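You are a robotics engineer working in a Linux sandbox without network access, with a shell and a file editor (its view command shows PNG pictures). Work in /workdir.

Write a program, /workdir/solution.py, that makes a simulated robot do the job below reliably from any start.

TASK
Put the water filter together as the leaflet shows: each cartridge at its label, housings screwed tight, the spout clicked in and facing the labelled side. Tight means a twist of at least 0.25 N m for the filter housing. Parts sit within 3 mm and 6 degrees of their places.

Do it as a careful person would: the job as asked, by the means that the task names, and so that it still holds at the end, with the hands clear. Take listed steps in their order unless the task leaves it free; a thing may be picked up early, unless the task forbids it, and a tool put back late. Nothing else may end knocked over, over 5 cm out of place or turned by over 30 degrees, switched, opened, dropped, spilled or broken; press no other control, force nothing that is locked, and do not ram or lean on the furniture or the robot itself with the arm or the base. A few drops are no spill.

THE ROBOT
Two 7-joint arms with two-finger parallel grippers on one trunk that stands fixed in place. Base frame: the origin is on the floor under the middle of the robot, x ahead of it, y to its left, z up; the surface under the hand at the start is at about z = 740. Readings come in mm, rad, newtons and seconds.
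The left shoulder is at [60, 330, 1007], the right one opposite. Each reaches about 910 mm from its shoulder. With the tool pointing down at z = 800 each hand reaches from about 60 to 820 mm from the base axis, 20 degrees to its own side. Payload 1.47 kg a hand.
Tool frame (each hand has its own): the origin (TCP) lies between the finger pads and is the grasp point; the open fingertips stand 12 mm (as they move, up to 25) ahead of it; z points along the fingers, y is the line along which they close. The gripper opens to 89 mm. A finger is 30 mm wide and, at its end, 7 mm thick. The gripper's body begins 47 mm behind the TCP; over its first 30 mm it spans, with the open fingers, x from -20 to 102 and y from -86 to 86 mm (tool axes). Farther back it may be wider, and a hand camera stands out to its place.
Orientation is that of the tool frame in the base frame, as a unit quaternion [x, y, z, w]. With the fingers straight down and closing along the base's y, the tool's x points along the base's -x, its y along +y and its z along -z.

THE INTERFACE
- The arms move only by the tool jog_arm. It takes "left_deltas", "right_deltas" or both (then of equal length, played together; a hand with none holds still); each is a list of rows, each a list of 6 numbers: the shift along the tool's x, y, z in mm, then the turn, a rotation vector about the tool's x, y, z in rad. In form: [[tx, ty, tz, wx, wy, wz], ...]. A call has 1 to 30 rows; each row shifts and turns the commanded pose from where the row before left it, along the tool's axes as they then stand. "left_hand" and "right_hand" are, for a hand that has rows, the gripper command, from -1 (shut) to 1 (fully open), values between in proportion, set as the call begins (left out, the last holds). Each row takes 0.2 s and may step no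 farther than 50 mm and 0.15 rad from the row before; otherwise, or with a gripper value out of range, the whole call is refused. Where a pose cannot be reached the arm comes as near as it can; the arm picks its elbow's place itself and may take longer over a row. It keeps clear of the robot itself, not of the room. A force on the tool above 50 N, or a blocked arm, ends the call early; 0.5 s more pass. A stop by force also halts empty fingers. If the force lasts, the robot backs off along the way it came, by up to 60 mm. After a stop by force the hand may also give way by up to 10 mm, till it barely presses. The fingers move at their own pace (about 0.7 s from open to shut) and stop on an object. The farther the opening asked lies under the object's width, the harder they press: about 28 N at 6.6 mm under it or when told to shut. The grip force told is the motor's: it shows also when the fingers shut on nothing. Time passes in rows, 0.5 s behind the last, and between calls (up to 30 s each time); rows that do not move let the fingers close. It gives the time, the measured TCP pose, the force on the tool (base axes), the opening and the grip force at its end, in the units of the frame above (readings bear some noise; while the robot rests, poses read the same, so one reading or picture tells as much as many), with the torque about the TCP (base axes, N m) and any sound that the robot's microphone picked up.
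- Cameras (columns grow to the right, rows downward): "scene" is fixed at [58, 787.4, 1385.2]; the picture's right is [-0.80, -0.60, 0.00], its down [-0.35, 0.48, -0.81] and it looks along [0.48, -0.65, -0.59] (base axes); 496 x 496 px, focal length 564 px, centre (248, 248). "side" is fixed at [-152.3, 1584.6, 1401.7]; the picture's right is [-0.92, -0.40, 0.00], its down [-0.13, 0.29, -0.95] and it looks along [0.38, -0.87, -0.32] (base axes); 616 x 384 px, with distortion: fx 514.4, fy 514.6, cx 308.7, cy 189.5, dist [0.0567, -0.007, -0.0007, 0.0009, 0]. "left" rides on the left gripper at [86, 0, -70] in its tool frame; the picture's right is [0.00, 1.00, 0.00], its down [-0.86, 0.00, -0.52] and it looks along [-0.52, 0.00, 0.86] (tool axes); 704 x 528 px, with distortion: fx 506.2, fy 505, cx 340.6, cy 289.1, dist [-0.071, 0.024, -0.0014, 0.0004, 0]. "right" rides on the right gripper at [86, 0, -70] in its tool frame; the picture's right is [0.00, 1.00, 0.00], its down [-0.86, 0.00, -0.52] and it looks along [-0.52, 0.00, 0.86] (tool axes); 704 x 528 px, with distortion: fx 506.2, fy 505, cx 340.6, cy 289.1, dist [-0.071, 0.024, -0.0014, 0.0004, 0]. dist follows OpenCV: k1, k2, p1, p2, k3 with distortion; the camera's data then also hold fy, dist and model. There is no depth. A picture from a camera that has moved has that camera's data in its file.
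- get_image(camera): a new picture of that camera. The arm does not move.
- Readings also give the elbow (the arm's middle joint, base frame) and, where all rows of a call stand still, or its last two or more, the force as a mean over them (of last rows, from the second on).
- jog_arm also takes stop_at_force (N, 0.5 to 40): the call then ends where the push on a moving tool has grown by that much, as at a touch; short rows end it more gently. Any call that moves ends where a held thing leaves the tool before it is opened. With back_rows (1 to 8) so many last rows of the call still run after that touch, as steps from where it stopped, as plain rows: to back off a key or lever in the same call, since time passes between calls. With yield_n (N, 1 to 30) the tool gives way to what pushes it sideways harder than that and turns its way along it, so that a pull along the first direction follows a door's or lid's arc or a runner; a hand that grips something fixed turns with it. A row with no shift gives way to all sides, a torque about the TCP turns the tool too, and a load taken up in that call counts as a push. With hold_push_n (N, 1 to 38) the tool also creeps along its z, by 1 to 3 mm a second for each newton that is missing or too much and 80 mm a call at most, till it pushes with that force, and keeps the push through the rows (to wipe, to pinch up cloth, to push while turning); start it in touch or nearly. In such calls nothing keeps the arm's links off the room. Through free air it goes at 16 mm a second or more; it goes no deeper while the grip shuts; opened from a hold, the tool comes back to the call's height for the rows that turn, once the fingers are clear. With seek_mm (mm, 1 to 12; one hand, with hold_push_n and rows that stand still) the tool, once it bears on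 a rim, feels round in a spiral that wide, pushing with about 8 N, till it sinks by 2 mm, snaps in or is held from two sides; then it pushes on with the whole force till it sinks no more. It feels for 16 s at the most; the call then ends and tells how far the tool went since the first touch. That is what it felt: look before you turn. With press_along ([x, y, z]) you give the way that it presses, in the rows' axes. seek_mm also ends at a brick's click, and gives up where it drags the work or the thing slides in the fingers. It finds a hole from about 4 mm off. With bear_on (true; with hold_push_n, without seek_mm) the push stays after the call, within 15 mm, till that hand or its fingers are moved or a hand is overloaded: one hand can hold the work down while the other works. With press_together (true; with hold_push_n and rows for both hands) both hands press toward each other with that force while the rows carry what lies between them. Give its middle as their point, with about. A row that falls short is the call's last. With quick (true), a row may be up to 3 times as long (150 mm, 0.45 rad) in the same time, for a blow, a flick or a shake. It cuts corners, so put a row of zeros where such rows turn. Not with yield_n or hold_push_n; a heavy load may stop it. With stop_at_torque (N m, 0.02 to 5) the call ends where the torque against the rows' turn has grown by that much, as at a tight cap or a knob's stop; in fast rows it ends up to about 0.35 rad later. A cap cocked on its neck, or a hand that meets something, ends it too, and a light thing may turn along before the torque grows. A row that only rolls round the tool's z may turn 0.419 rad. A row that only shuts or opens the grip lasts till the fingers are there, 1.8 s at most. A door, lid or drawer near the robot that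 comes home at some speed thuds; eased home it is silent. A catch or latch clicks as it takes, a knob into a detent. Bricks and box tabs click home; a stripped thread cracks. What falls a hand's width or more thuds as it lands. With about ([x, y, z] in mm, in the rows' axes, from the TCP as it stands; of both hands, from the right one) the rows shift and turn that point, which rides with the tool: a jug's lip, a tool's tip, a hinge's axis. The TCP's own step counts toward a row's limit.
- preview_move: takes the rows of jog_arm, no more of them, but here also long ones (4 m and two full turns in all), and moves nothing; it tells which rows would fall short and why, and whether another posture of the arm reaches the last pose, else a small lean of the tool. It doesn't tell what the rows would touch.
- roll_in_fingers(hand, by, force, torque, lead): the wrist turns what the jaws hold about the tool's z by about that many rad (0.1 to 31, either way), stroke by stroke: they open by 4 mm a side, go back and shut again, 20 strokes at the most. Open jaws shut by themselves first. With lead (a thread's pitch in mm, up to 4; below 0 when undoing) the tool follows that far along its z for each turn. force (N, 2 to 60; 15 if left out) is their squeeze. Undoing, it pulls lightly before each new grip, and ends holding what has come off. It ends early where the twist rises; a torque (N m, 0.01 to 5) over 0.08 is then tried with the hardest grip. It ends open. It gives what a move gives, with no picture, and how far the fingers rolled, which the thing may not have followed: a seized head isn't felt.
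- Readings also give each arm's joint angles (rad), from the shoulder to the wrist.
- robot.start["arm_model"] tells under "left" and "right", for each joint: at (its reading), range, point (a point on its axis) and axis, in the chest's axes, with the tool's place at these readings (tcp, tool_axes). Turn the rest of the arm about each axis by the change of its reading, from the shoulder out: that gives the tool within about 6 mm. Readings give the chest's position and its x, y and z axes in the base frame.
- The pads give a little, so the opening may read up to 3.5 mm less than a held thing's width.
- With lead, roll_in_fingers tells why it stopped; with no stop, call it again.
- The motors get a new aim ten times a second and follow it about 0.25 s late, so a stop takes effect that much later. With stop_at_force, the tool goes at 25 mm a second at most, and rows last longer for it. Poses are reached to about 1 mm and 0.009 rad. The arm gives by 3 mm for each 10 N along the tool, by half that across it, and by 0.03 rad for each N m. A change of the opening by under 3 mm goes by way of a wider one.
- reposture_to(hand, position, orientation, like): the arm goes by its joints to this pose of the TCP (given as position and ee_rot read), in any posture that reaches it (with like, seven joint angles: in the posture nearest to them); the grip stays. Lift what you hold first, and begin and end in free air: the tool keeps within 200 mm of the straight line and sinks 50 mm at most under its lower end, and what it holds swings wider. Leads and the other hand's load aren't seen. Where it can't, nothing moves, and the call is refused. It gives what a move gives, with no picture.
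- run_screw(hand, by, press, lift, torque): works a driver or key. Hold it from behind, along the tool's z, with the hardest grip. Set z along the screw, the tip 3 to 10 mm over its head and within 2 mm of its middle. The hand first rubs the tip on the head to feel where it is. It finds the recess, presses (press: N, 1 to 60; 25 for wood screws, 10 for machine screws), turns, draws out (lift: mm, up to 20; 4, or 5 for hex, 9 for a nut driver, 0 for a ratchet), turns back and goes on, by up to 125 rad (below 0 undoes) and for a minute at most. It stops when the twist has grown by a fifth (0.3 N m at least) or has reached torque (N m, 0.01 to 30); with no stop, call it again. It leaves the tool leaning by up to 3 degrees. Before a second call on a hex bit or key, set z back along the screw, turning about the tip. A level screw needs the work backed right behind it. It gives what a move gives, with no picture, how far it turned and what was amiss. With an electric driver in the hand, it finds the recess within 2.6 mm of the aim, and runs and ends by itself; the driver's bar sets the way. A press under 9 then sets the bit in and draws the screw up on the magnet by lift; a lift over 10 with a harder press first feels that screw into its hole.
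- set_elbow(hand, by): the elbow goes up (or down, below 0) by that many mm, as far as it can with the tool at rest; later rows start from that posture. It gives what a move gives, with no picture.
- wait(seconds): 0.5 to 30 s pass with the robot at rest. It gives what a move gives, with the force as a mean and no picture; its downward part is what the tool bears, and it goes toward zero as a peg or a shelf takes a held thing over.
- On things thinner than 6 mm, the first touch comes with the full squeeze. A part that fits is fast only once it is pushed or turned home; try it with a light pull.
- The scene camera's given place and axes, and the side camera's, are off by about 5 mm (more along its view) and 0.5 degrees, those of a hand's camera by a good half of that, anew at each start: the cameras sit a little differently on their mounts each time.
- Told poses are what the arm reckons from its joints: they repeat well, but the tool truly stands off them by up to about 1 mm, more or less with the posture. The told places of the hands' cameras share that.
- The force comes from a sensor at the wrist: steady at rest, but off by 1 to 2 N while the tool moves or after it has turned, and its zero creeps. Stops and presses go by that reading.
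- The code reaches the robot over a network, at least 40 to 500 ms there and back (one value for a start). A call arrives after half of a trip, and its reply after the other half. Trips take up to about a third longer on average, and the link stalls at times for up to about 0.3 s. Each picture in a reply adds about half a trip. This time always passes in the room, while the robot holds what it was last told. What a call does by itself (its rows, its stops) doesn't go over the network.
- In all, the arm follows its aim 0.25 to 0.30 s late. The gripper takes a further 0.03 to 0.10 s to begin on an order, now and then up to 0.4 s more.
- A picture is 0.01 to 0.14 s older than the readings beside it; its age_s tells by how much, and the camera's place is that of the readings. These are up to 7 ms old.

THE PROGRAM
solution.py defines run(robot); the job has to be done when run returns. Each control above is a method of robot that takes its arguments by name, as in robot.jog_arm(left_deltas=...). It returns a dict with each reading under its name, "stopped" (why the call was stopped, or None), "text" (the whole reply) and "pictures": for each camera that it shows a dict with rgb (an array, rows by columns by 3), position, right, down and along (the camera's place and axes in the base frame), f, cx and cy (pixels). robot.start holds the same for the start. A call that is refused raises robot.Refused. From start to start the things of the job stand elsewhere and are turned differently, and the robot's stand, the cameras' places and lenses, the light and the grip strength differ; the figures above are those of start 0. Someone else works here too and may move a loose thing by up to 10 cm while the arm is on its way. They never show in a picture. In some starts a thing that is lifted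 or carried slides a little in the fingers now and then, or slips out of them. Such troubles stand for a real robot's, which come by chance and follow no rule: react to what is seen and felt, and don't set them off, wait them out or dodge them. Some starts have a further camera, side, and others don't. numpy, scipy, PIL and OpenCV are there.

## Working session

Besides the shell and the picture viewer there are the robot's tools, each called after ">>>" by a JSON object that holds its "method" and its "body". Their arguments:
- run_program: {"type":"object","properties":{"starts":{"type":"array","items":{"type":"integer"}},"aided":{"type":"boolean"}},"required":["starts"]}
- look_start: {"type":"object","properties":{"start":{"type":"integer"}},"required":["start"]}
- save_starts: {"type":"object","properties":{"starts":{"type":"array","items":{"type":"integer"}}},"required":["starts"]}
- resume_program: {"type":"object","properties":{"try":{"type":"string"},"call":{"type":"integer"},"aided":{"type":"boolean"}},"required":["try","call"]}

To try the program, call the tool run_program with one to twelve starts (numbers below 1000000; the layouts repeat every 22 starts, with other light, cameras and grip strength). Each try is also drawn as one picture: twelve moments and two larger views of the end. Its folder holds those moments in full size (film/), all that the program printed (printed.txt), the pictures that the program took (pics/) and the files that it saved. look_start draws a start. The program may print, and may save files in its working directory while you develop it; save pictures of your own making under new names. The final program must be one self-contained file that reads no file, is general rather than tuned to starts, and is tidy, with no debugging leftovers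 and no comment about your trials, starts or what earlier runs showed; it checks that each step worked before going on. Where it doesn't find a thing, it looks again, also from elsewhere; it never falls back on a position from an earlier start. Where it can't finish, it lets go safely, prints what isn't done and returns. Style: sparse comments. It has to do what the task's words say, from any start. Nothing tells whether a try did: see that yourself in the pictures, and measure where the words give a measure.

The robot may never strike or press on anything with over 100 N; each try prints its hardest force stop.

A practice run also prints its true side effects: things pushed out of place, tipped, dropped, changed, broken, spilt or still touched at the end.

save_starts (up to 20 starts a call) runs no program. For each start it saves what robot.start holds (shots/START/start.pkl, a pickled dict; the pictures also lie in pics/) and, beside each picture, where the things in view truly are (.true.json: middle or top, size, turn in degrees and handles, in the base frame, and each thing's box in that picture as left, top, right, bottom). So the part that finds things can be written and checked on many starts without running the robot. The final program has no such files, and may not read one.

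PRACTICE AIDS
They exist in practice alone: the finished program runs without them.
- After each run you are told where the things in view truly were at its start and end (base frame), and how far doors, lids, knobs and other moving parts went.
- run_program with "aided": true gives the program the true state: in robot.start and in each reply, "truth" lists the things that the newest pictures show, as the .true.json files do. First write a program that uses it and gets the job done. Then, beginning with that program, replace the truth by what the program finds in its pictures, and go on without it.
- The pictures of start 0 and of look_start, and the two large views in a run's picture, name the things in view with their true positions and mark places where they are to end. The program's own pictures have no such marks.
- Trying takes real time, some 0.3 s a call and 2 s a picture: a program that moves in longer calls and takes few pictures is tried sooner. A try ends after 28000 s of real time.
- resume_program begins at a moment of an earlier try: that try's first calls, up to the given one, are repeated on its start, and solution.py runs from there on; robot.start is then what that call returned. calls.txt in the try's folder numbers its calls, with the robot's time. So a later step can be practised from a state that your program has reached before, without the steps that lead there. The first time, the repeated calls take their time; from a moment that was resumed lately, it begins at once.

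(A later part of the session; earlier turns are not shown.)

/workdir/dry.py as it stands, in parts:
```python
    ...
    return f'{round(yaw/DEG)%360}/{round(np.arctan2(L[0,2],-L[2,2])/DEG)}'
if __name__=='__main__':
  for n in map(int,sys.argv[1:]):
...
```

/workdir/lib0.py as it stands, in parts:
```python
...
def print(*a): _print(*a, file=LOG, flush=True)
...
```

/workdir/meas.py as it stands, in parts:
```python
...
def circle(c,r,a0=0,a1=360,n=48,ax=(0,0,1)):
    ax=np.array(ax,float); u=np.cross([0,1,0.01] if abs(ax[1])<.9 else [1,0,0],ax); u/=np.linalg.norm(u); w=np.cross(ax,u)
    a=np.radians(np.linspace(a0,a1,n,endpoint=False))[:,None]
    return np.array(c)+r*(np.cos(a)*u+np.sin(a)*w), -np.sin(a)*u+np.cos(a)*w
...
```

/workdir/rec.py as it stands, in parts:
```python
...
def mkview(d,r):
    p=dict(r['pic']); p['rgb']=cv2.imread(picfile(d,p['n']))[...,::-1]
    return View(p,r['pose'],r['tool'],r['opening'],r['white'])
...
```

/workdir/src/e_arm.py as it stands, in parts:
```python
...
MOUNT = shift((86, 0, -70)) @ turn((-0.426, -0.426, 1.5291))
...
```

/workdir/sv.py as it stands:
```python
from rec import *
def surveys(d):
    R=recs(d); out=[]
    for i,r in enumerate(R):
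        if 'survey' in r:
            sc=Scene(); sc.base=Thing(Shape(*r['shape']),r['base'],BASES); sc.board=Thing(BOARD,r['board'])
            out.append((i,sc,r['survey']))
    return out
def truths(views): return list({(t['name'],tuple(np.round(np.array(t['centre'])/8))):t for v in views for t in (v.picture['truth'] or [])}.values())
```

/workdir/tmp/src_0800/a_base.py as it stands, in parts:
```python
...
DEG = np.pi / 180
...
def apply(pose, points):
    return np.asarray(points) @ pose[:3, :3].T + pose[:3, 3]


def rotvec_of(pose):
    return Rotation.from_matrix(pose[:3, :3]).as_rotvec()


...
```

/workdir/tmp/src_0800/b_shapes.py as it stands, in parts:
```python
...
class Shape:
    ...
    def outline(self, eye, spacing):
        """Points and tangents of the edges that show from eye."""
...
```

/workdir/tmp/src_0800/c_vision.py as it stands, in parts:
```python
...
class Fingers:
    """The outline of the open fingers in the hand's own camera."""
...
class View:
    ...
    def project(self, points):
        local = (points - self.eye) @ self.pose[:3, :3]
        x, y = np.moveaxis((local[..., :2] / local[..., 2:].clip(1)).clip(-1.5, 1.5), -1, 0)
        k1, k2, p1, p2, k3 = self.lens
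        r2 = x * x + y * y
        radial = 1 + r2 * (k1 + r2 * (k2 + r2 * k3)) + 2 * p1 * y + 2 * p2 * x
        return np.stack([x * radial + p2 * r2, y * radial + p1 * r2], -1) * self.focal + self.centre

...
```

```bash
cd /workdir && ./lg 020_start49 28 60 170 | grep -v -E "near|find"; echo; for r in 019_start{36,35,24,28,41,43} 020_start{45,49,52,54,56,59}; do echo $r $(./lg $r 0 9999 300 | awk '/ pick /{k=substr($3,1,3)} / op /{if(k!=""&&$0!~/STOP|stopped|repos/){for(i=1;i<=NF;i++)if($i=="op")printf "%s%s ",k,$(i+1); k=""}}'); done; ./lg 020_start59 40 240 170 | grep -v -E "near|find|survey"
```

```text
28 fit#0 survey base ok 53/52 mv [2.4 1.1 3.4] yaw -90.2 no truth
28 cpu survey 165
28 perform seal at place 1
28 pick seal left cost 1.5 take [713.9 167.1 775.2] 210/0 give [587.5 177.5 811.] 165/-1
32 fit#2 part seal ok 86/99 mv [7.5 -2.3 2.6] tilt 0.8 err [3.4 -0.2 3.1] 
35 fit#4 part seal ok 99/99 mv [0.3 0.4 0.2] tilt 0.4 err [3.8 0.2 3.3] 
38 l [722.1,165.2,779.7] op 54.4 F [-0.1,2.0,1.7] M [6 -2 -7.] 
38 SETBACK the seal is not properly in the fingers ['pick:1455','check_grip:1435']
38 free_hands 
39 l [722.4,163.9,778.7] op 66.4 F [0.2,0.2,0.0] M [-3 5 -2.] 
42 r [339.7,-342.1,1089.8] op 88.8 F [0.0,-0.4,0.4] M [8 8 0.] 
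43 survey 

019_start36 sea57.0 sea58.1 sea57.7 sed41.6 car41.6 min40.9 bun14.0 bun14.0 bun33.9 bun33.6 bun33.6 bun14.0 hou56.3 hou57.0 hou58.4 hou58.4 hou58.1 spo9.1
019_start35 sea58.1 sea58.1 sea57.2 sed41.6 car40.7 min40.5 bun14.1 bun14.1 bun33.7 bun34.1 bun14.1 hou58.3 hou57.2 hou58.3 spo9.7
019_start24 sea58.0 sea58.0 sea57.1 sed42.0 car42.0 min41.5 bun13.9 bun13.9 bun13.9 hou57.6 hou58.0 hou58.3 spo9.2
019_start28 sea58.0 sea58.0 sea57.5 sed40.3 sed42.0 car42.0 min41.6 bun14.1 bun14.1 bun14.1 hou58.4 hou57.5 hou58.0 hou58.4 spo9.2
019_start41 sea58.0 sea58.0 sea57.6 sed40.9 sed41.6 sed41.6 car40.3 min40.3 min40.3 bun14.0 bun14.0 bun14.0 bun33.7 bun33.7 bun14.0 hou57.2 hou58.3 hou58.3 hou58.0 hou58.3 spo9.2
019_start43 sea58.1 sea58.1 sea57.7 sed42.1 car42.1 min40.6 min40.6 bun14.0 bun14.0 bun14.0 hou58.1 hou58.5 hou58.1 spo9.4
020_start45 sea58.0 sea57.3 sea57.5 sed41.6 car40.7 min40.5 bun14.0 bun14.0 bun14.0 hou58.4 hou58.4 hou57.3 hou56.8 hou58.0 spo9.2
020_start49 sea54.4 sea54.4 sea54.4
020_start52 sea57.9 sea57.6 sea57.3 sed40.5 sed40.5 sed59.7 sed59.7 sed59.7 sed59.7 sed59.7 sed59.7 sed40.8 sed40.5 car41.1 min40.8 bun14.1 bun14.1 bun14.1 hou57.9 hou58.5 hou58.5 hou57.9 spo9.3
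020_start54 sea58.0 sea57.4 sea57.4 sed41.5 car41.9 min41.2 bun13.9 bun13.9 bun13.6 hou58.3 hou76.3 hou56.7 hou56.7 hou58.0 spo9.3
020_start56 sea58.0 sea58.0 sea57.2 sed41.2 car41.2 min42.0 bun14.0 bun14.0 bun14.0 hou58.0 hou58.0 hou58.0 hou58.4 spo9.2
020_start59 sea58.0 sea58.0 sea57.4 sea88.3 sea55.2 sea57.7 sed41.5 car40.9 min41.9 bun13.9 bun13.9 bun13.9 hou56.4 hou56.7 hou56.7 hou58.0 hou57.7 hou58.3 spo9.3
41 fit#4 load seal 97/97 mv [0.1 0.1 -0.] tilt 0.3 err [0.8 0.6 -1.] tilt 1
41 fit#5 base base ok 70/70 mv [-1.8 -2 -0.7] yaw -90.0 err [-0.6 0.4 -0.6] yaw -90.0
44 fit#6 load seal 97/97 mv [-0 0 0.1] tilt 0.4 err [0.7 0.6 -0.8] tilt 1
44 fit#7 base base ok 66/66 mv [0.2 0.2 -0.4] yaw -90.0 err [-0.5 0.6 -1.] yaw -90.0
46 release 
47 l [591.7,173.7,808.1] op 71.9 F [0.3,0.0,-0.3] M [1 3 0.] 
48 in_place seal at place 1
49 fit#8 base base ok 78/78 mv [0 -0.2 0.4] yaw -90.1 err [-0.6 0.4 -0.6] yaw -90.0
49 fit#9 in_place seal ok 100 mv [-0 -0.1 -0.1] err [-0.4 0.3 -1.7] 
49 perform seal at place 2
49 pick seal left cost 1.6 take [716.5 66.8 774.6] 180/-8 give [592.5 93 806.9] 90/-9
52 fit#10 part seal ok 93/93 mv [-0.5 -1.3 -0.5] tilt 0.3 err [0.3 0.5 -0.4] 
55 fit#11 part seal ok 95/95 mv [-0.2 0.1 -0.3] tilt 0.3 err [0.1 0.6 -0.7] 
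58 l [716.0,64.8,775.5] op 58.0 F [-0.5,0.0,1.2] M [3 -5 1.] 
58 insert seal at place 2
61 fit#12 load seal 92/93 mv [-0.1 -0.4 0.1] tilt 1.2 err [0.3 0.5 -0.6] tilt 1
61 fit#13 base base ok 74/74 mv [0.7 0.9 -0.6] yaw -90.0 err [0.2 1.3 -1.1] yaw -90.0
64 fit#14 load seal 95/96 mv [0 -0.1 0.1] tilt 0.1 err [0.6 0.1 -0.7] 
64 fit#15 base base ok 69/69 mv [0.2 -0 -0.1] yaw -90.0 err [0.3 1.3 -1.3] yaw -90.0
66 release 
67 l [593.8,93.8,806.9] op 72.5 F [0.1,0.0,0.0] M [-1 1 0.] 
68 in_place seal at place 2
69 fit#16 base base ok 71/70 mv [0 -0 -0.] yaw -90.1 err [0.3 1.2 -1.3] yaw -90.0
69 fit#17 in_place seal NO 44 mv [0.5 0.1 0.3] err [0.9 1.4 -11.] tilt 11 yaw 157.0
69 fit#18 in_place seal ok 94 mv [-0.4 -0.4 -0.4] tilt 9.3 yaw -179.5 err [0 1.2 -1.7] tilt 11 yaw 157.0
69 SETBACK the seal at place 2 is not seen in place ['perform:1582']
69 free_hands 
70 l [593.7,93.4,838.0] op 84.3 F [0.1,0.2,-0.1] M [-4 1 -1.] 
72 r [340.4,-347.5,1090.0] op 88.7 F [-0.2,-0.5,-0.5] M [9 -3 -3.] 
95 perform seal at place 2
95 in_place seal at place 2
99 fit#33 base base ok 72/72 mv [1.4 -1.1 0.2] yaw -89.9 err [1.1 1.1 -0.3] yaw -90.0
99 fit#34 in_place seal NO 60 mv [0.8 -0.2 2.4] err [1.8 0.9 -7.8] tilt 11 yaw 157.0
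99 fit#35 in_place seal ok 90 mv [-0.3 -0.2 -0.8] tilt 10.5 yaw -179.5 err [0.8 1.2 -1.1] tilt 11 yaw 157.0
99 pick seal left cost 4.6 take [593.8 91.2 807.6] 81/0 give [597 90.6 807.1] 170/10
102 fit#36 part seal ok 100/100 mv [-0.8 -0 -0.2] tilt 9.6 yaw -179.3 err [0.1 1.2 -1.3] tilt 11 yaw 157.0
105 fit#37 part seal ok 99/99 mv [-0 -0.3 -0.1] tilt 9.8 yaw -179.3 err [0.1 0.9 -1.4] tilt 11 yaw 157.0
108 l [593.0,90.4,808.2] op 57.4 F [0.9,0.0,0.4] M [-2 0 -1.] 
108 insert seal at place 2
111 fit#38 load seal 71/98 mv [0.2 -0.1 -0.1] tilt 10.3 err [0.8 0.6 -1.2] tilt 10
111 fit#39 base base ok 69/69 mv [-1.7 -0.5 -0.4] yaw -90.0 err [-0.7 0.6 -0.7] yaw -90.0
114 fit#40 load seal 99/99 mv [0.1 -0 0.2] tilt 0.2 err [0.7 0.3 -1.1] 
114 fit#41 base base ok 63/63 mv [0.3 -0.1 -0.2] yaw -90.0 err [-0.4 0.6 -0.9] yaw -90.0
116 release 
117 l [590.9,88.9,807.8] op 72.5 F [-0.2,0.0,0.1] M [1 -2 0.] 
118 in_place seal at place 2
119 fit#42 base base ok 75/75 mv [-0.3 -0.1 0.] yaw -90.0 err [-0.7 0.5 -0.9] yaw -90.0
119 fit#43 in_place seal ok 100 mv [0.4 0.3 -0.4] err [-0.3 -0.2 -2.2] 
119 perform seal at place 3
119 pick seal left cost 0.8 take [594.3 92.3 806.9] 70/0 give [594.6 3.8 806.6] 144/10
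122 fit#44 part seal NO 47/48 mv [-1.8 -0.2 -0.1] tilt 10.0 yaw -179.2 err [-0.4 1.1 7.1] 
122 SETBACK a seal is no longer where it was seen ['pick:1442','part:1394']
122 free_hands 
123 l [594.5,91.3,861.7] op 88.3 F [0.0,0.0,0.3] M [0 -1 0.] 
125 r [340.5,-347.2,1089.7] op 88.7 F [-0.3,-0.2,-0.3] M [3 -5 -2.] 
148 perform seal at place 3
148 pick seal right cost 1.4 take [714.7 -36.1 774.9] 195/-8 give [593.5 5.6 808.1] 255/-10
151 fit#58 part seal ok 68/93 mv [2.4 4.4 4.3] tilt 1.7 err [1.4 3.9 4.7] 
154 fit#59 part seal ok 100/98 mv [0.2 -0.5 0.7] tilt 0.9 err [1.6 3.4 5.4] 
157 r [717.5,-32.3,780.3] op 55.2 F [-0.4,0.1,2.4] M [-2 4 0.] 
157 insert seal at place 3
158 SETBACK the seal is not properly in the fingers ['insert:1509','travel:1284','check_grip:1435']
158 free_hands 
159 l [339.3,449.2,1091.2] op 88.3 F [0.0,0.0,0.2] M [0 -1 -1.] 
161 r [717.1,-32.8,828.7] op 66.0 F [0.2,-0.2,0.0] M [2 3 1.] 
184 perform seal at place 3
184 pick seal right cost 1.4 take [714.3 -33.2 774.3] 195/-8 give [591 4.4 807.5] 240/-9
187 fit#72 part seal ok 97/98 mv [0.6 -1.1 0.5] tilt 0.7 err [-0.8 0.3 0.3] 
190 fit#73 part seal ok 96/97 mv [0.7 0 0.2] tilt 0.4 err [-0.2 0.3 0.5] 
193 r [716.0,-34.4,774.9] op 57.7 F [0.1,0.0,0.1] M [-1 2 0.] 
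193 insert seal at place 3
196 fit#74 load seal 97/97 mv [-0.1 -0.4 1.] tilt 2.3 err [-0.6 0.2 0.3] tilt 3
196 fit#75 base base ok 77/77 mv [0.1 -1.5 0.3] yaw -89.9 err [-0.7 0.1 0.3] yaw -90.0
199 fit#76 load seal 100/100 mv [-0 0 0.1] tilt 0.4 err [-0.9 0.3 0.5] 
199 fit#77 base base ok 70/70 mv [-0.5 0.1 0.1] yaw -89.9 err [-1.2 0.2 0.4] yaw -90.0
202 release 
203 r [593.0,2.7,806.8] op 71.6 F [0.2,0.3,0.1] M [-5 3 0.] 
204 in_place seal at place 3
205 fit#78 base base ok 81/81 mv [0.5 0 0.1] yaw -89.9 err [-0.7 0.2 0.5] yaw -90.0
205 fit#79 in_place seal ok 100 mv [0.2 -0.2 0.2] err [-0.4 0.1 -0.3] 
205 perform sediment cartridge at place 1
205 pick sediment cartridge left cost 0.5 take [487.6 295.6 826.] 255/0 give [592 175.2 877.2] 165/0
209 fit#80 part sedi ok 90/90 mv [-1.5 -2.7 0.1] err [0.2 -0.1 -0.1] 
212 fit#82 part sedi ok 87/87 mv [0 -0.1 -0.2] err [0.2 -0.2 -0.3] 
215 l [485.2,292.5,827.2] op 41.5 F [0.3,0.1,0.1] M [-1 -1 0.] 
215 insert sediment cartridge at place 1
218 fit#84 load sedi 61/83 mv [1.1 0 -34.6] tilt 0.7 err [-0.5 0.3 -1.3] tilt 1
218 fit#85 base base ok 76/76 mv [-0.1 0.2 -0.3] yaw -89.9 err [-0.9 0.5 0.2] yaw -90.0
221 fit#86 load sedi 86/87 mv [-0.2 -0.1 -0.1] tilt 0.1 err [-0 0.3 -1.] 
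221 fit#87 base base ok 77/77 mv [-0.3 -0.1 -0.1] yaw -89.9 err [-1.1 0.4 0.1] yaw -90.0
223 l [592.1,174.8,912.5] op 40.3 F [0.6,0.1,0.6] M [-2 -1 0.] STOP16 
223 release 
224 l [591.3,174.3,912.5] op 56.1 F [0.3,0.2,0.0] M [-2 4 0.] 
225 in_place sediment cartridge at place 1
226 fit#88 base base ok 76/76 mv [-0.2 0 -0.1] yaw -89.9 err [-1.3 0.4 -0.1] yaw -90.0
226 fit#89 in_place sedi ok 88 mv [0.2 0.3 -0.1] err [-0.4 0.7 -0.7] 
226 perform carbon cartridge at place 2
226 pick carbon cartridge left cost 0.2 take [679.3 351.3 825.3] 180/0 give [591.7 90.4 876.6] 105/0
229 fit#90 part carb ok 86/86 mv [-0.2 -2.9 -0.2] err [-0.9 0.4 -1.1] 
232 fit#93 part carb ok 83/83 mv [0.2 0 -0.2] err [-0.6 0.5 -1.3] 
235 l [678.5,348.0,826.3] op 40.9 F [-0.2,-0.1,0.1] M [3 -2 1.] 
235 insert carbon cartridge at place 2
238 fit#96 load carb 98/98 mv [-0.2 0.2 -0.] tilt 0.4 err [0.3 0.8 -2.2] 
238 fit#97 base base ok 75/75 mv [1 1.1 0.] yaw -89.8 err [-0.3 1.5 -0.1] yaw -90.0
```

```bash
cd /workdir && cat > caltest.py <<'EOF'
from sv import *
import sys,glob
def sets(d):
    for i,sc,S in surveys(d):
        for k in range(len(S)//5):
            if len(S)==10 or k>=2: yield i,S[5*k:5*k+5]
if __name__=='__main__':
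  for d in sys.argv[1:]:
    out={'left':[],'right':[]}
    for i,S in sets(d):
        e=inv(MOUNT)@inv(S[0]['tool'])@S[0]['pose']
        out[S[0]['pic']['cam']].append(f'{e[:3,3]}{rotvec_of(e)/DEG}'.replace(' ',',').replace(',,',',').replace('[,','[').replace(',,',','))
    for h in out: print(d[4:],h[0],*out[h][:4])
EOF
./py caltest.py 019_start{36,35,24,28,41,43} 020_start{45,49,52,54,56,59}
```

```text
start36 l [-0.5,0.8,-6.,][0.4,0.,0.,]
start36 r [0.3,1.1,-1.2][0.2,-0.,-0.2]
start35 l [-1.8,-1.9,-3.2][0.4,-0.,-0.,]
start35 r [0.4,2.2,-4.4][0.1,0.,-0.1]
start24 l [-1.3,0.5,-0.7][0.,-0.2,0.2]
start24 r [0.6,0.7,-3.1][0.2,0.3,0.1]
start28 l [-0.4,-0.3,1.9][0.,0.1,0.1] [-0.3,0.3,-1.7][0.3,0.,0.1]
start28 r [-1.3,-1.4,-2.9][0.4,-0.1,-0.1] [-1.5,-1.5,-3.6][0.4,-0.1,-0.1]
start41 l [1.1,0.7,-1.,][0.,0.4,-0.4] [1.1,0.8,-1.3][0.1,0.4,-0.4] [1.1,0.7,-1.,][0.,0.4,-0.4] [1.2,0.9,-1.7][0.1,0.4,-0.4]
start41 r [-0.9,-0.8,-0.2][0.3,-0.3,-0.,] [-0.9,-0.8,-0.2][0.3,-0.2,-0.,] [-1.,-0.7,-0.6][0.3,-0.2,-0.,] [-0.9,-0.8,-0.1][0.2,-0.2,-0.,]
start43 l [0.3,-0.3,2.8][-0.1,0.3,-0.3]
start43 r [0.,0.1,0.5][0.1,-0.,0.3]
start45 l [-1.1,0.8,4.5][-0.3,-0.,0.5]
start45 r [0.2,1.8,-3.3][0.1,0.1,-0.1]
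start49 l [1.4,0.7,8.2][-0.3,-0.1,0.,] [1.7,0.8,8.5][-0.2,-0.2,-0.1] [1.6,0.7,8.4][-0.2,-0.2,-0.,]
start49 r [1.8,1.5,0.,][0.1,0.4,-0.2] [1.8,1.5,0.,][0.1,0.4,-0.2] [1.8,1.5,0.1][0.1,0.4,-0.2]
start52 l [0.1,0.6,-7.5][0.5,0.1,0.2] [0.1,0.6,-7.8][0.5,0.1,0.2] [0.,0.6,-8.2][0.5,0.1,0.1]
start52 r [-1.,-1.5,8.,][-0.1,-0.3,0.,] [-0.9,-1.5,7.9][-0.1,-0.3,0.,] [-1.,-1.5,7.6][-0.1,-0.3,-0.,]
start54 l [-1.2,-2.2,2.5][0.2,0.,0.4]
start54 r [1.4,-1.2,1.3][0.1,0.2,-0.1]
start56 l [-0.,0.3,2.9][-0.2,0.1,0.2]
start56 r [1.6,-0.1,7.2][-0.2,-0.1,0.,]
start59 l [1.9,2.7,1.1][0.,0.5,-0.,] [1.9,2.8,1.,][0.,0.5,-0.,] [1.6,2.6,0.5][-0.1,0.7,-0.,] [1.6,2.6,0.5][-0.1,0.7,-0.,]
start59 r [0.1,1.1,-1.,][-0.,0.2,-0.1] [3.1,1.7,5.4][0.,0.1,-0.1] [0.3,1.,-0.8][-0.,0.2,0.1] [3.,1.7,5.4][0.,0.1,-0.1]
```

```bash
cd /workdir && cat > tmp/a.py <<'EOF'
from caltest import *
ims=[]
for d,h,k in ('020_start59','right',0),('020_start59','right',1),('020_start49','left',0):
    S=[S for i,S in sets(d) if S[0]['pic']['cam']==h][k]
    V=[mkview(d,r) for r in S]; v=V[0]
    I=np.mean([np.log(x.rgb+10) for x in V],0); I=((I-2.5)*95).clip(0,255).astype(np.uint8)[...,::-1]
    P=v.project(apply(v.tool,Fingers().outline(0,0)[0]))
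    row=[]
    for x0 in (30,470):
        y0=318; J=cv2.resize(I[y0:528,x0:x0+190],None,fx=2.6,fy=2.6,interpolation=cv2.INTER_CUBIC)
        for p in P: q=(p-(x0,y0)+0.5)*2.6-0.5; cv2.circle(J,(int(q[0]*16),int(q[1]*16)),16,(0,0,255),-1,cv2.LINE_AA,4)
        row.append(J)
    ims.append(np.vstack(row))
cv2.imwrite('tmp/m.png',np.hstack(ims))
EOF
./py tmp/a.py
```

```text
(no output)
```

View /workdir/tmp/m.png

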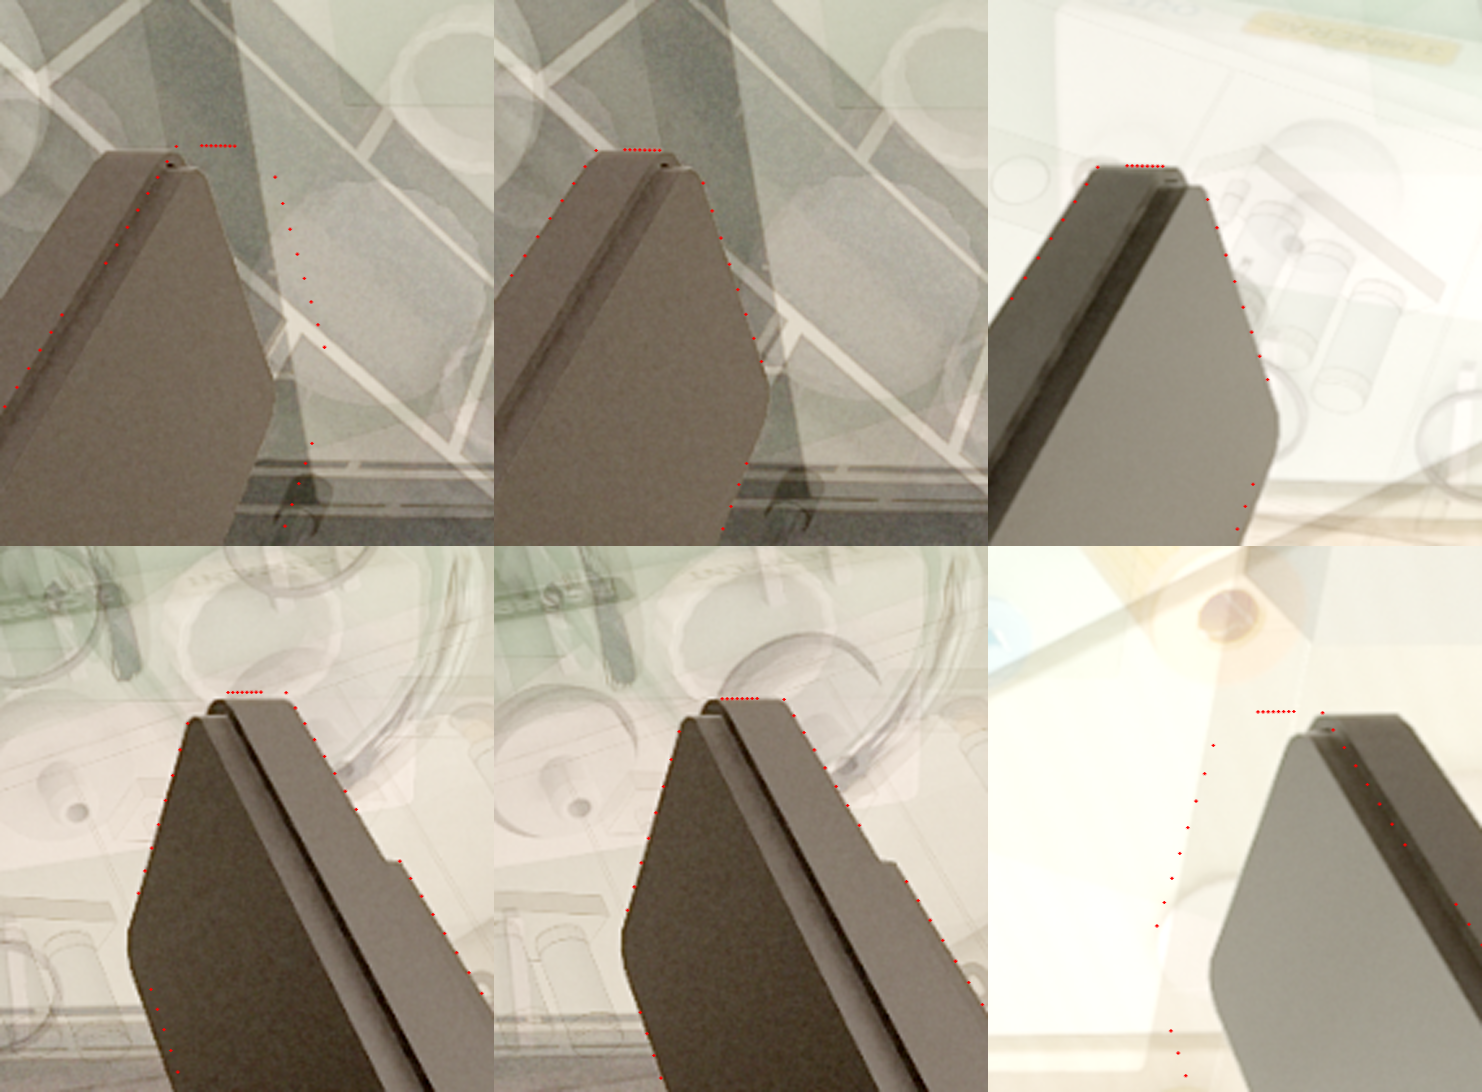

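```bash
cd /workdir && ./lg 020_start52 90 260 170 | grep -v -E "near|find|survey| base " | head -60; echo; ./lg 020_start54 0 999 170 | grep -B6 -A3 "op 76.3" | grep -v near| head -20; echo;  ./lg 020_start59 300 400 170 | grep -v -E "near|find|survey| base " | grep -B14 -A12 SETBACK
```

```text
90 l [592.8,7.0,806.9] op 71.7 F [0.0,0.1,0.3] M [-1 0 -1.] 
91 in_place seal at place 3
92 fit#25 in_place seal ok 100 mv [-0.1 0.3 0.] err [-0.8 -0.1 -1.8] 
92 perform sediment cartridge at place 1
93 pick sediment cartridge left cost 1.3 take [352.2 310.7 773.4] 180/10 give [372.7 79 774.2] 120/10
96 fit#26 part sedi ok 89/90 mv [0.8 3.3 -0.8] tilt 90.2 yaw -179.5 err [-0.9 -0.9 -1.1] tilt 90 yaw 90.0
99 fit#27 part sedi ok 82/82 mv [-0.1 0 -0.] tilt 90.2 yaw -179.5 err [-1 -0.9 -1.1] tilt 90 yaw 90.0
102 l [353.0,314.4,773.6] op 40.5 F [-0.5,-0.2,2.5] M [4 1 0.] 
102 set_down 
105 fit#28 load sedi 83/83 mv [0.1 0.3 0.] tilt 90.3 err [-0.6 0 -1.3] tilt 90 yaw 30.0
108 fit#29 load sedi 86/86 mv [-0 0 -0.] tilt 90.2 err [-0.9 0.3 -1.4] tilt 90 yaw 30.0
110 l [373.1,80.2,773.5] op 40.5 F [-0.3,0.0,0.5] M [1 -2 1.] STOP17 
110 release 
111 l [373.1,80.3,773.5] op 55.5 F [0.0,0.0,0.2] M [0 1 0.] 
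113 fit#30 relocate sedi ok 69/78 mv [0.1 -0.6 -0.1] tilt 91.3 yaw 120.2 err [-0.5 -0.1 -0.5] tilt 90 yaw 30.0
114 preview right hand would fall short: row 9,10,11,12,13,14,15,16,17,18,19,20,21,22,23,24,25,26,27,28,29,30 (row 9: the arm would meet the other arm; short by 51.0 mm a
115 preview right hand would fall short: row 10,11,12,13,14,15,16,17,18,19,20,21,22,23,24,25,26,27,28,29,30 (row 10: the arm would meet the other arm; short by 58.0 mm an
116 preview right hand would fall short: row 9,10,11,12,13,14,15,16,17,18,19,20,21,22,23,24,25,26,27,28,29,30 (row 9: the arm would meet the other arm; short by 17.0 mm a
117 preview right hand would fall short: row 9,10,11,12,13,14,15,16,17,18,19,20,21,22,23,24,25,26,27,28,29,30 (row 9: the arm would meet the other arm; short by 51.0 mm a
118 preview right hand would fall short: row 8,9,10,11,12,13,14,15,16,17,18,19,20,21,22,23,24,25,26,27,28,29,30 (row 8: the arm would meet the other arm; short by 17.0 mm
119 preview right hand would fall short: row 8,9,10,11,12,13,14,15,16,17,18,19,20,21,22,23,24,25,26,27,28,29,30 (row 8: the arm would meet the other arm; short by 17.0 mm
120 preview right hand would fall short: row 8,9,10,11,12,13,14,15,16,17,18,19,20,21,22,23,24,25,26,27,28,29,30 (row 8: the arm would meet the other arm; short by 17.0 mm
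121 preview right hand would fall short: row 10,11,12,13,14,15,16,17,18,19,20,21,22,23,24,25,26,27,28,29,30 (row 10: the arm would meet the other arm; short by 23.0 mm an
122 preview right hand would fall short: row 10,11,12,13,14,15,16,17,18,19,20,21,22,23,24,25,26,27,28,29,30 (row 10: the arm would meet the other arm; short by 58.0 mm an
123 preview right hand would fall short: row 8,9,10,11,12,13,14,15,16,17,18,19,20,21,22,23,24,25,26,27,28,29,30 (row 8: the arm would meet the other arm; short by 58.0 mm
124 preview right hand would fall short: row 9,10,11,12,13,14,15,16,17,18,19,20,21,22,23,24,25,26,27,28,29,30 (row 9: the arm would meet the other arm; short by 26.0 mm a
125 preview right hand would fall short: row 9,10,11,12,13,14,15,16,17,18,19,20,21,22,23,24,25,26,27,28,29,30 (row 9: the arm would meet the other arm; short by 26.0 mm a
126 preview right hand would fall short: row 9,10,11,12,13,14,15,16,17,18,19,20,21,22,23,24,25,26,27,28,29,30 (row 9: the arm would meet the other arm; short by 9.0 mm an
127 preview right hand would fall short: row 9,10,11,12,13,14,15,16,17,18,19,20,21,22,23,24,25,26,27,28,29,30 (row 9: the arm would meet the other arm; short by 9.0 mm an
128 preview right hand would fall short: row 9,10,11,12,13,14,15,16,17,18,19,20,21,22,23,24,25,26,27,28,29,30 (row 9: the arm would meet the other arm; short by 9.0 mm an
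129 preview right hand would fall short: row 9,10,11,12,13,14,15,16,17,18,19,20,21,22,23,24,25,26,27,28,29,30 (row 9: the arm would meet the other arm; short by 44.0 mm a
130 preview right hand would fall short: row 8,9,10,11,12,13,14,15,16,17,18,19,20,21,22,23,24,25,26,27,28,29,30 (row 8: the arm would meet the other arm; short by 9.0 mm 
131 preview right hand would fall short: row 8,9,10,11,12,13,14,15,16,17,18,19,20,21,22,23,24,25,26,27,28,29,30 (row 8: the arm would meet the other arm; short by 9.0 mm 
132 pick sediment cartridge left cost 0.1 take [397 37.7 772.8] 120/14 give [356.6 37.3 774.] 120/14
135 fit#31 part sedi ok 82/82 mv [0.5 -0.1 -0.9] tilt 89.1 yaw -59.9 err [-0 -0.2 -0.6] tilt 90 yaw 30.0
138 fit#32 part sedi ok 81/81 mv [0 0 -0.2] tilt 89.1 yaw -59.9 err [-0 -0.2 -0.8] tilt 90 yaw 30.0
141 l [397.5,38.2,774.3] op 40.5 F [0.3,0.1,-0.2] M [-1 1 1.] 
141 set_down 
144 fit#33 load sedi 77/82 mv [-0.3 0.2 -1.1] tilt 89.6 err [-0.9 -0.5 -1.3] tilt 89 yaw 29.0
147 fit#34 load sedi 77/81 mv [-0.1 0.1 -0.2] tilt 90.0 err [-0.6 -0.3 -2.3] tilt 89 yaw 28.0
149 l [357.6,36.7,774.9] op 40.5 F [0.1,0.1,0.6] M [1 -1 0.] STOP17 
149 release 
150 l [357.6,36.7,774.9] op 55.5 F [0.1,0.0,0.1] M [0 1 0.] 
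152 fit#35 relocate sedi ok 78/78 mv [0.9 -0.7 -1.6] tilt 89.1 yaw -60.3 err [-0.6 -0.9 -0.1] tilt 90 yaw 30.0
153 preview right hand would fall short: row 9,10,11,12,13,14,15,16,17,18,19,20,21,22,23,24,25,26,27,28,29,30 (row 9: the arm would meet the other arm; short by 20.0 mm a
154 preview right hand would fall short: row 9,10,11,12,13,14,15,16,17,18,19,20,21,22,23,24,25,26,27,28,29,30 (row 9: the arm would meet the other arm; short by 20.0 mm a
155 preview right hand would fall short: row 9,10,11,12,13,14,15,16,17,18,19,20,21,22,23,24,25,26,27,28,29,30 (row 9: the arm would meet the other arm; short by 20.0 mm a
156 preview right hand would fall short: row 9,10,11,12,13,14,15,16,17,18,19,20,21,22,23,24,25,26,27,28,29,30 (row 9: the arm would meet the other arm; short by 20.0 mm a
157 preview right hand would fall short: row 8,9,10,11,12,13,14,15,16,17,18,19,20,21,22,23,24,25,26,27,28,29,30 (row 8: the arm would meet the other arm; short by 56.0 mm
158 preview right hand would fall short: row 6,7,8,9,10,11,12,13,14,15,16,17,18,19,20,21,22,23,24,25,26,27,28,29,30 (row 6: the arm would meet the other arm; short by 28.
159 preview right hand would fall short: row 6,7,8,9,10,11,12,13,14,15,16,17,18,19,20,21,22,23,24,25,26,27,28,29,30 (row 6: the arm would meet the other arm; short by 28.
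160 preview right hand would fall short: row 8,9,10,11,12,13,14,15,16,17,18,19,20,21,22,23,24,25,26,27,28,29,30 (row 8: the arm would meet the other arm; short by 16.0 mm
161 preview right hand would fall short: row 9,10,11,12,13,14,15,16,17,18,19,20,21,22,23,24,25,26,27,28,29,30 (row 9: the arm would meet the other arm; short by 15.0 mm a
162 preview right hand would fall short: row 9,10,11,12,13,14,15,16,17,18,19,20,21,22,23,24,25,26,27,28,29,30 (row 9: the arm would meet the other arm; short by 26.0 mm a
163 preview right hand would fall short: row 9,10,11,12,13,14,15,16,17,18,19,20,21,22,23,24,25,26,27,28,29,30 (row 9: the arm would meet the other arm; short by 27.0 mm a
164 preview right hand would fall short: row 9,10,11,12,13,14,15,16,17,18,19,20,21,22,23,24,25,26,27,28,29,30 (row 9: the arm would meet the other arm; short by 15.0 mm a
165 preview right hand would fall short: row 6,7,8,9,10,11,12,13,14,15,16,17,18,19,20,21,22,23,24,25,26,27,28,29,30 (row 6: the arm would meet the other arm; short by 28.
166 preview right hand would fall short: row 9,10,11,12,13,14,15,16,17,18,19,20,21,22,23,24,25,26,27,28,29,30 (row 9: the arm would meet the other arm; short by 49.0 mm a
167 preview right hand would fall short: row 8,9,10,11,12,13,14,15,16,17,18,19,20,21,22,23,24,25,26,27,28,29,30 (row 8: the arm would meet the other arm; short by 49.0 mm
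168 pick sediment cartridge left cost 0.1 take [357.7 35.8 773.6] 120/14 give [356.7 37.1 773.9] 120/15

251 l [593.1,124.9,931.0] op 73.5 F [-0.1,0.5,-0.2] M [-7 -3 -2.] 
252 in_place housing at place 1
253 fit#86 base base ok 74/74 mv [0.2 0.1 0.1] yaw -89.9 err [1.2 1.1 0.] yaw -90.0
253 fit#87 in_place hous ok 60 mv [-0.1 -0.3 -0.8] err [0.9 0.8 3.3] 
253 perform housing at place 2
253 pick housing right cost 1.6 take [626 -190.6 869.2] 90/-12 give [594.3 41.2 914.6] 240/-12
257 r [625.6,-190.4,939.8] op 76.3 F [0.0,-0.5,-0.5] M [7 -2 1.] 
258 fit#88 part hous ok 73/74 mv [1.1 -4.7 -0.3] err [-0.9 -0 -0.1] 
261 fit#89 part hous ok 70/70 mv [-0.1 0.2 -0.2] err [-1 0.2 -0.3] 
264 r [626.8,-195.5,869.1] op 58.3 F [0.4,0.4,-0.5] M [-8 4 -2.] 

329 examine housing
340 fit#136 examine hous ok 65/65 mv [-0.4 -0.3 1.1] tilt 90.8 yaw 6.4 err [4.3 0.2 0.1] tilt 90 yaw 96.0
340 end share 0.62
340 end share 0.65
340 end share 0.65
340 end share 0.71
340 end share 0.74
340 end share 0.68
340 fit#137 examine hous ok 70/69 mv [-1.1 0 -0.5] tilt 89.5 yaw -173.5 err [-0.8 -0.4 0.2] tilt 90 yaw 96.0
341 pick housing right cost 3.5 take [324.2 -237.4 773.8] 186/10 give [314.9 -87.6 773.6] 150/9
344 fit#138 part hous ok 77/70 mv [0.8 0.2 2.3] tilt 90.7 yaw -173.5 err [0 -0.2 1.] tilt 90 yaw 96.0
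347 fit#139 part hous ok 79/80 mv [0.2 0.3 -0.] tilt 90.6 yaw -173.4 err [0.2 -0 1.1] tilt 90 yaw 96.0
350 r [325.8,-237.6,774.6] op 56.4 F [-0.2,-0.3,0.2] M [-2 6 2.] 
350 set_down 
352 SETBACK the housing is not properly in the fingers ['set_down:1475','travel:1286','check_grip:1435']
352 cpu perform 27
352 free_hands 
353 l [338.2,449.7,1091.5] op 40.0 F [0.1,-0.1,0.3] M [1 -1 0.] 
355 r [319.4,-83.1,816.1] op 54.9 F [-0.7,0.0,1.7] M [-5 7 -3.] 
378 perform housing at place 1
379 examine housing
389 fit#145 examine hous ok 65/65 mv [-0.5 -0.3 1.] tilt 89.9 yaw 151.5 err [-0.1 -0.1 -0.5] tilt 90 yaw 62.0
389 end share 0.67
389 end share 0.72
389 end share 0.73
389 end share 0.6
389 end share 0.64
```

```bash
cd /workdir && ./lg 020_start56 0 999 250 | grep -E "roll_in|base base|tighten" | awk '/roll_in|tighten/{print; p=1; next} p{print; p=0}' | cut -c1-250; for r in 019_start{36,35,24,28,41,43} 020_start{45,52,54,59}; do grep -h roll_in runs/$r/log.txt | sed -E 's/.*F (\[[^]]*\]) M (\[[^]]*\]).*rolled(.{0,25}).*/\1\3/' | tr '\n' ' '; echo; done; grep -c . runs/020_start56/calls.txt; grep -h -m1 "roll_in" runs/020_start56/log.txt
```

```text
234 tighten housing at place 1
237 fit#84 base base ok 71/72 mv [-0.5 -0.7 -0.5] yaw -89.9 err [-0.8 0.3 -1.5] yaw -90.0
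240 roll_in_fingers l [592.1,175.7,928.1] op 73.2 F [-0.3,-1.3,-0.6] M [25 -7 1.] ['fingers rolled: 19.024']
241 roll_in_fingers l [592.7,175.5,928.0] op 73.6 F [-0.5,-0.2,-0.5] M [3 -6 1.] the twist at the wrist rose to the torque asked for ['fingers rolled: 0.017']
244 fit#85 base base ok 77/76 mv [-0.2 0.5 0.1] yaw -89.8 err [-0.8 0.8 -1.5] yaw -90.0
266 tighten housing at place 2
270 fit#95 base base ok 59/58 mv [-0.7 1.3 -0.2] yaw -89.8 err [-1 1 -1.] yaw -90.0
273 roll_in_fingers l [592.2,91.1,929.2] op 72.8 F [-0.2,-0.8,-0.2] M [16 -6 -1.] ['fingers rolled: 18.85']
274 roll_in_fingers l [592.8,90.4,929.8] op 73.6 F [-0.3,-0.1,0.0] M [0 -5 0.] the twist at the wrist rose to the torque asked for ['fingers rolled: 3.194']
277 fit#96 base base ok 56/68 mv [-0.2 0.5 0.] yaw -91.7 err [-1 1.4 -1.] yaw -92.0
354 tighten housing at place 3
357 fit#113 base base ok 64/64 mv [-0.6 -0.3 -0.1] yaw -91.8 err [-0.5 1.2 -0.5] yaw -92.0
360 roll_in_fingers l [588.6,6.1,931.2] op 72.4 F [-0.3,-0.8,-0.4] M [17 -7 0.] ['fingers rolled: 18.5']
361 roll_in_fingers l [589.0,6.4,931.8] op 72.4 F [-0.1,0.0,-0.5] M [1 -3 -1.] the twist at the wrist rose to the torque asked for ['fingers rolled: 0.367']
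364 fit#114 base base ok 60/60 mv [0.3 0.5 0.] yaw -91.9 err [-0.2 1.7 -0.5] yaw -92.0
[0.4, 0.6, 0.0]: 19.024'] [0.1, -0.1, 0.1]: 0.0'] [-0.2, 0.9, 0.2]: 18.85'] [-0.4, 0.4, 0.3]: 0.017'] [-1.2, 0.1, -0.2]: 18.326'] [-0.4, 0.1, 0.0]: 0.524'] 
[0.4, 0.6, 1.1]: 18.169'] [-0.5, 0.9, 0.7]: 18.5'] [-0.1, 0.0, -0.2]: 0.367'] [-0.3, 0.9, 0.7]: 18.5'] [0.1, -0.2, 0.3]: 0.349'] 
[3.4, 0.1, -0.4]: 18.675'] [-0.1, 0.3, 0.2]: 0.279'] [-0.3, -0.1, -0.6]: 18.675'] [-0.1, 0.1, 0.0]: 0.157'] [-0.2, 0.5, -0.4]: 18.675'] [-0.2, 0.7, -0.1]: 0.175'] 
[2.3, -0.1, -1.6]: 18.5'] [0.3, -0.3, -0.1]: 0.471'] [2.3, -0.3, -1.8]: 18.5'] [-0.2, 0.0, -0.1]: 0.349'] [0.0, 0.0, 0.1]: 18.326'] [0.3, -0.4, 0.0]: 0.541'] 
[0.3, 0.5, 0.2]: 18.134'] [0.7, -0.3, 0.1]: 18.85'] [-0.1, -0.4, 0.0]: 0.017'] [-0.2, -0.9, 0.6]: 18.85'] [0.6, -0.4, 0.0]: 0.017'] 
[-0.1, -1.3, -1.0]: 18.675'] [-0.6, 0.0, 0.2]: 0.332'] [0.4, -1.2, -1.4]: 18.85'] [0.3, -0.2, -0.3]: 0.017'] [0.4, -1.0, -1.3]: 18.5'] [-0.4, -0.1, 0.0]: 0.349'] 
[4.3, 3.6, 3.1]: 18.326'] [0.1, 0.1, 0.2]: 0.541'] [5.9, 4.1, 3.4]: 18.5'] [0.3, 0.3, -0.1]: 0.471'] [0.1, 0.4, -0.1]: 18.5'] [0.4, -0.1, -0.2]: 0.367'] 
[-0.8, -0.9, -0.6]: 19.024'] [0.1, -0.1, -0.3]: 0.017'] [-1.0, -1.0, -0.5]: 18.85'] [0.1, 0.1, -0.3]: 0.017'] [-0.3, 0.1, 0.1]: 18.5'] [-0.2, 0.3, 0.0]: 0.506'] 
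[-4.0, 1.2, 4.1]: 18.675'] [-0.3, 0.5, -0.1]: 0.175'] [-0.2, -0.3, -0.1]: 18.5'] [0.5, 0.2, -0.2]: 0.349'] [-0.3, 0.2, 0.0]: 18.675'] [0.0, 0.2, -0.1]: 0.192'] 
[0.1, -0.6, 0.4]: 18.117'] [0.1, -0.4, 0.6]: 18.85'] [0.4, -0.1, 0.2]: 0.017'] [0.6, 0.6, 0.6]: 18.675'] [0.1, 0.3, -0.1]: 0.175'] 
403
[240 534s]   . roll_in_fingers l [592.1, 175.7, 928.1] op 73.2 F [-0.3, -1.3, -0.6] M [25. -7.  1.]   ['fingers rolled: 19.024']
```

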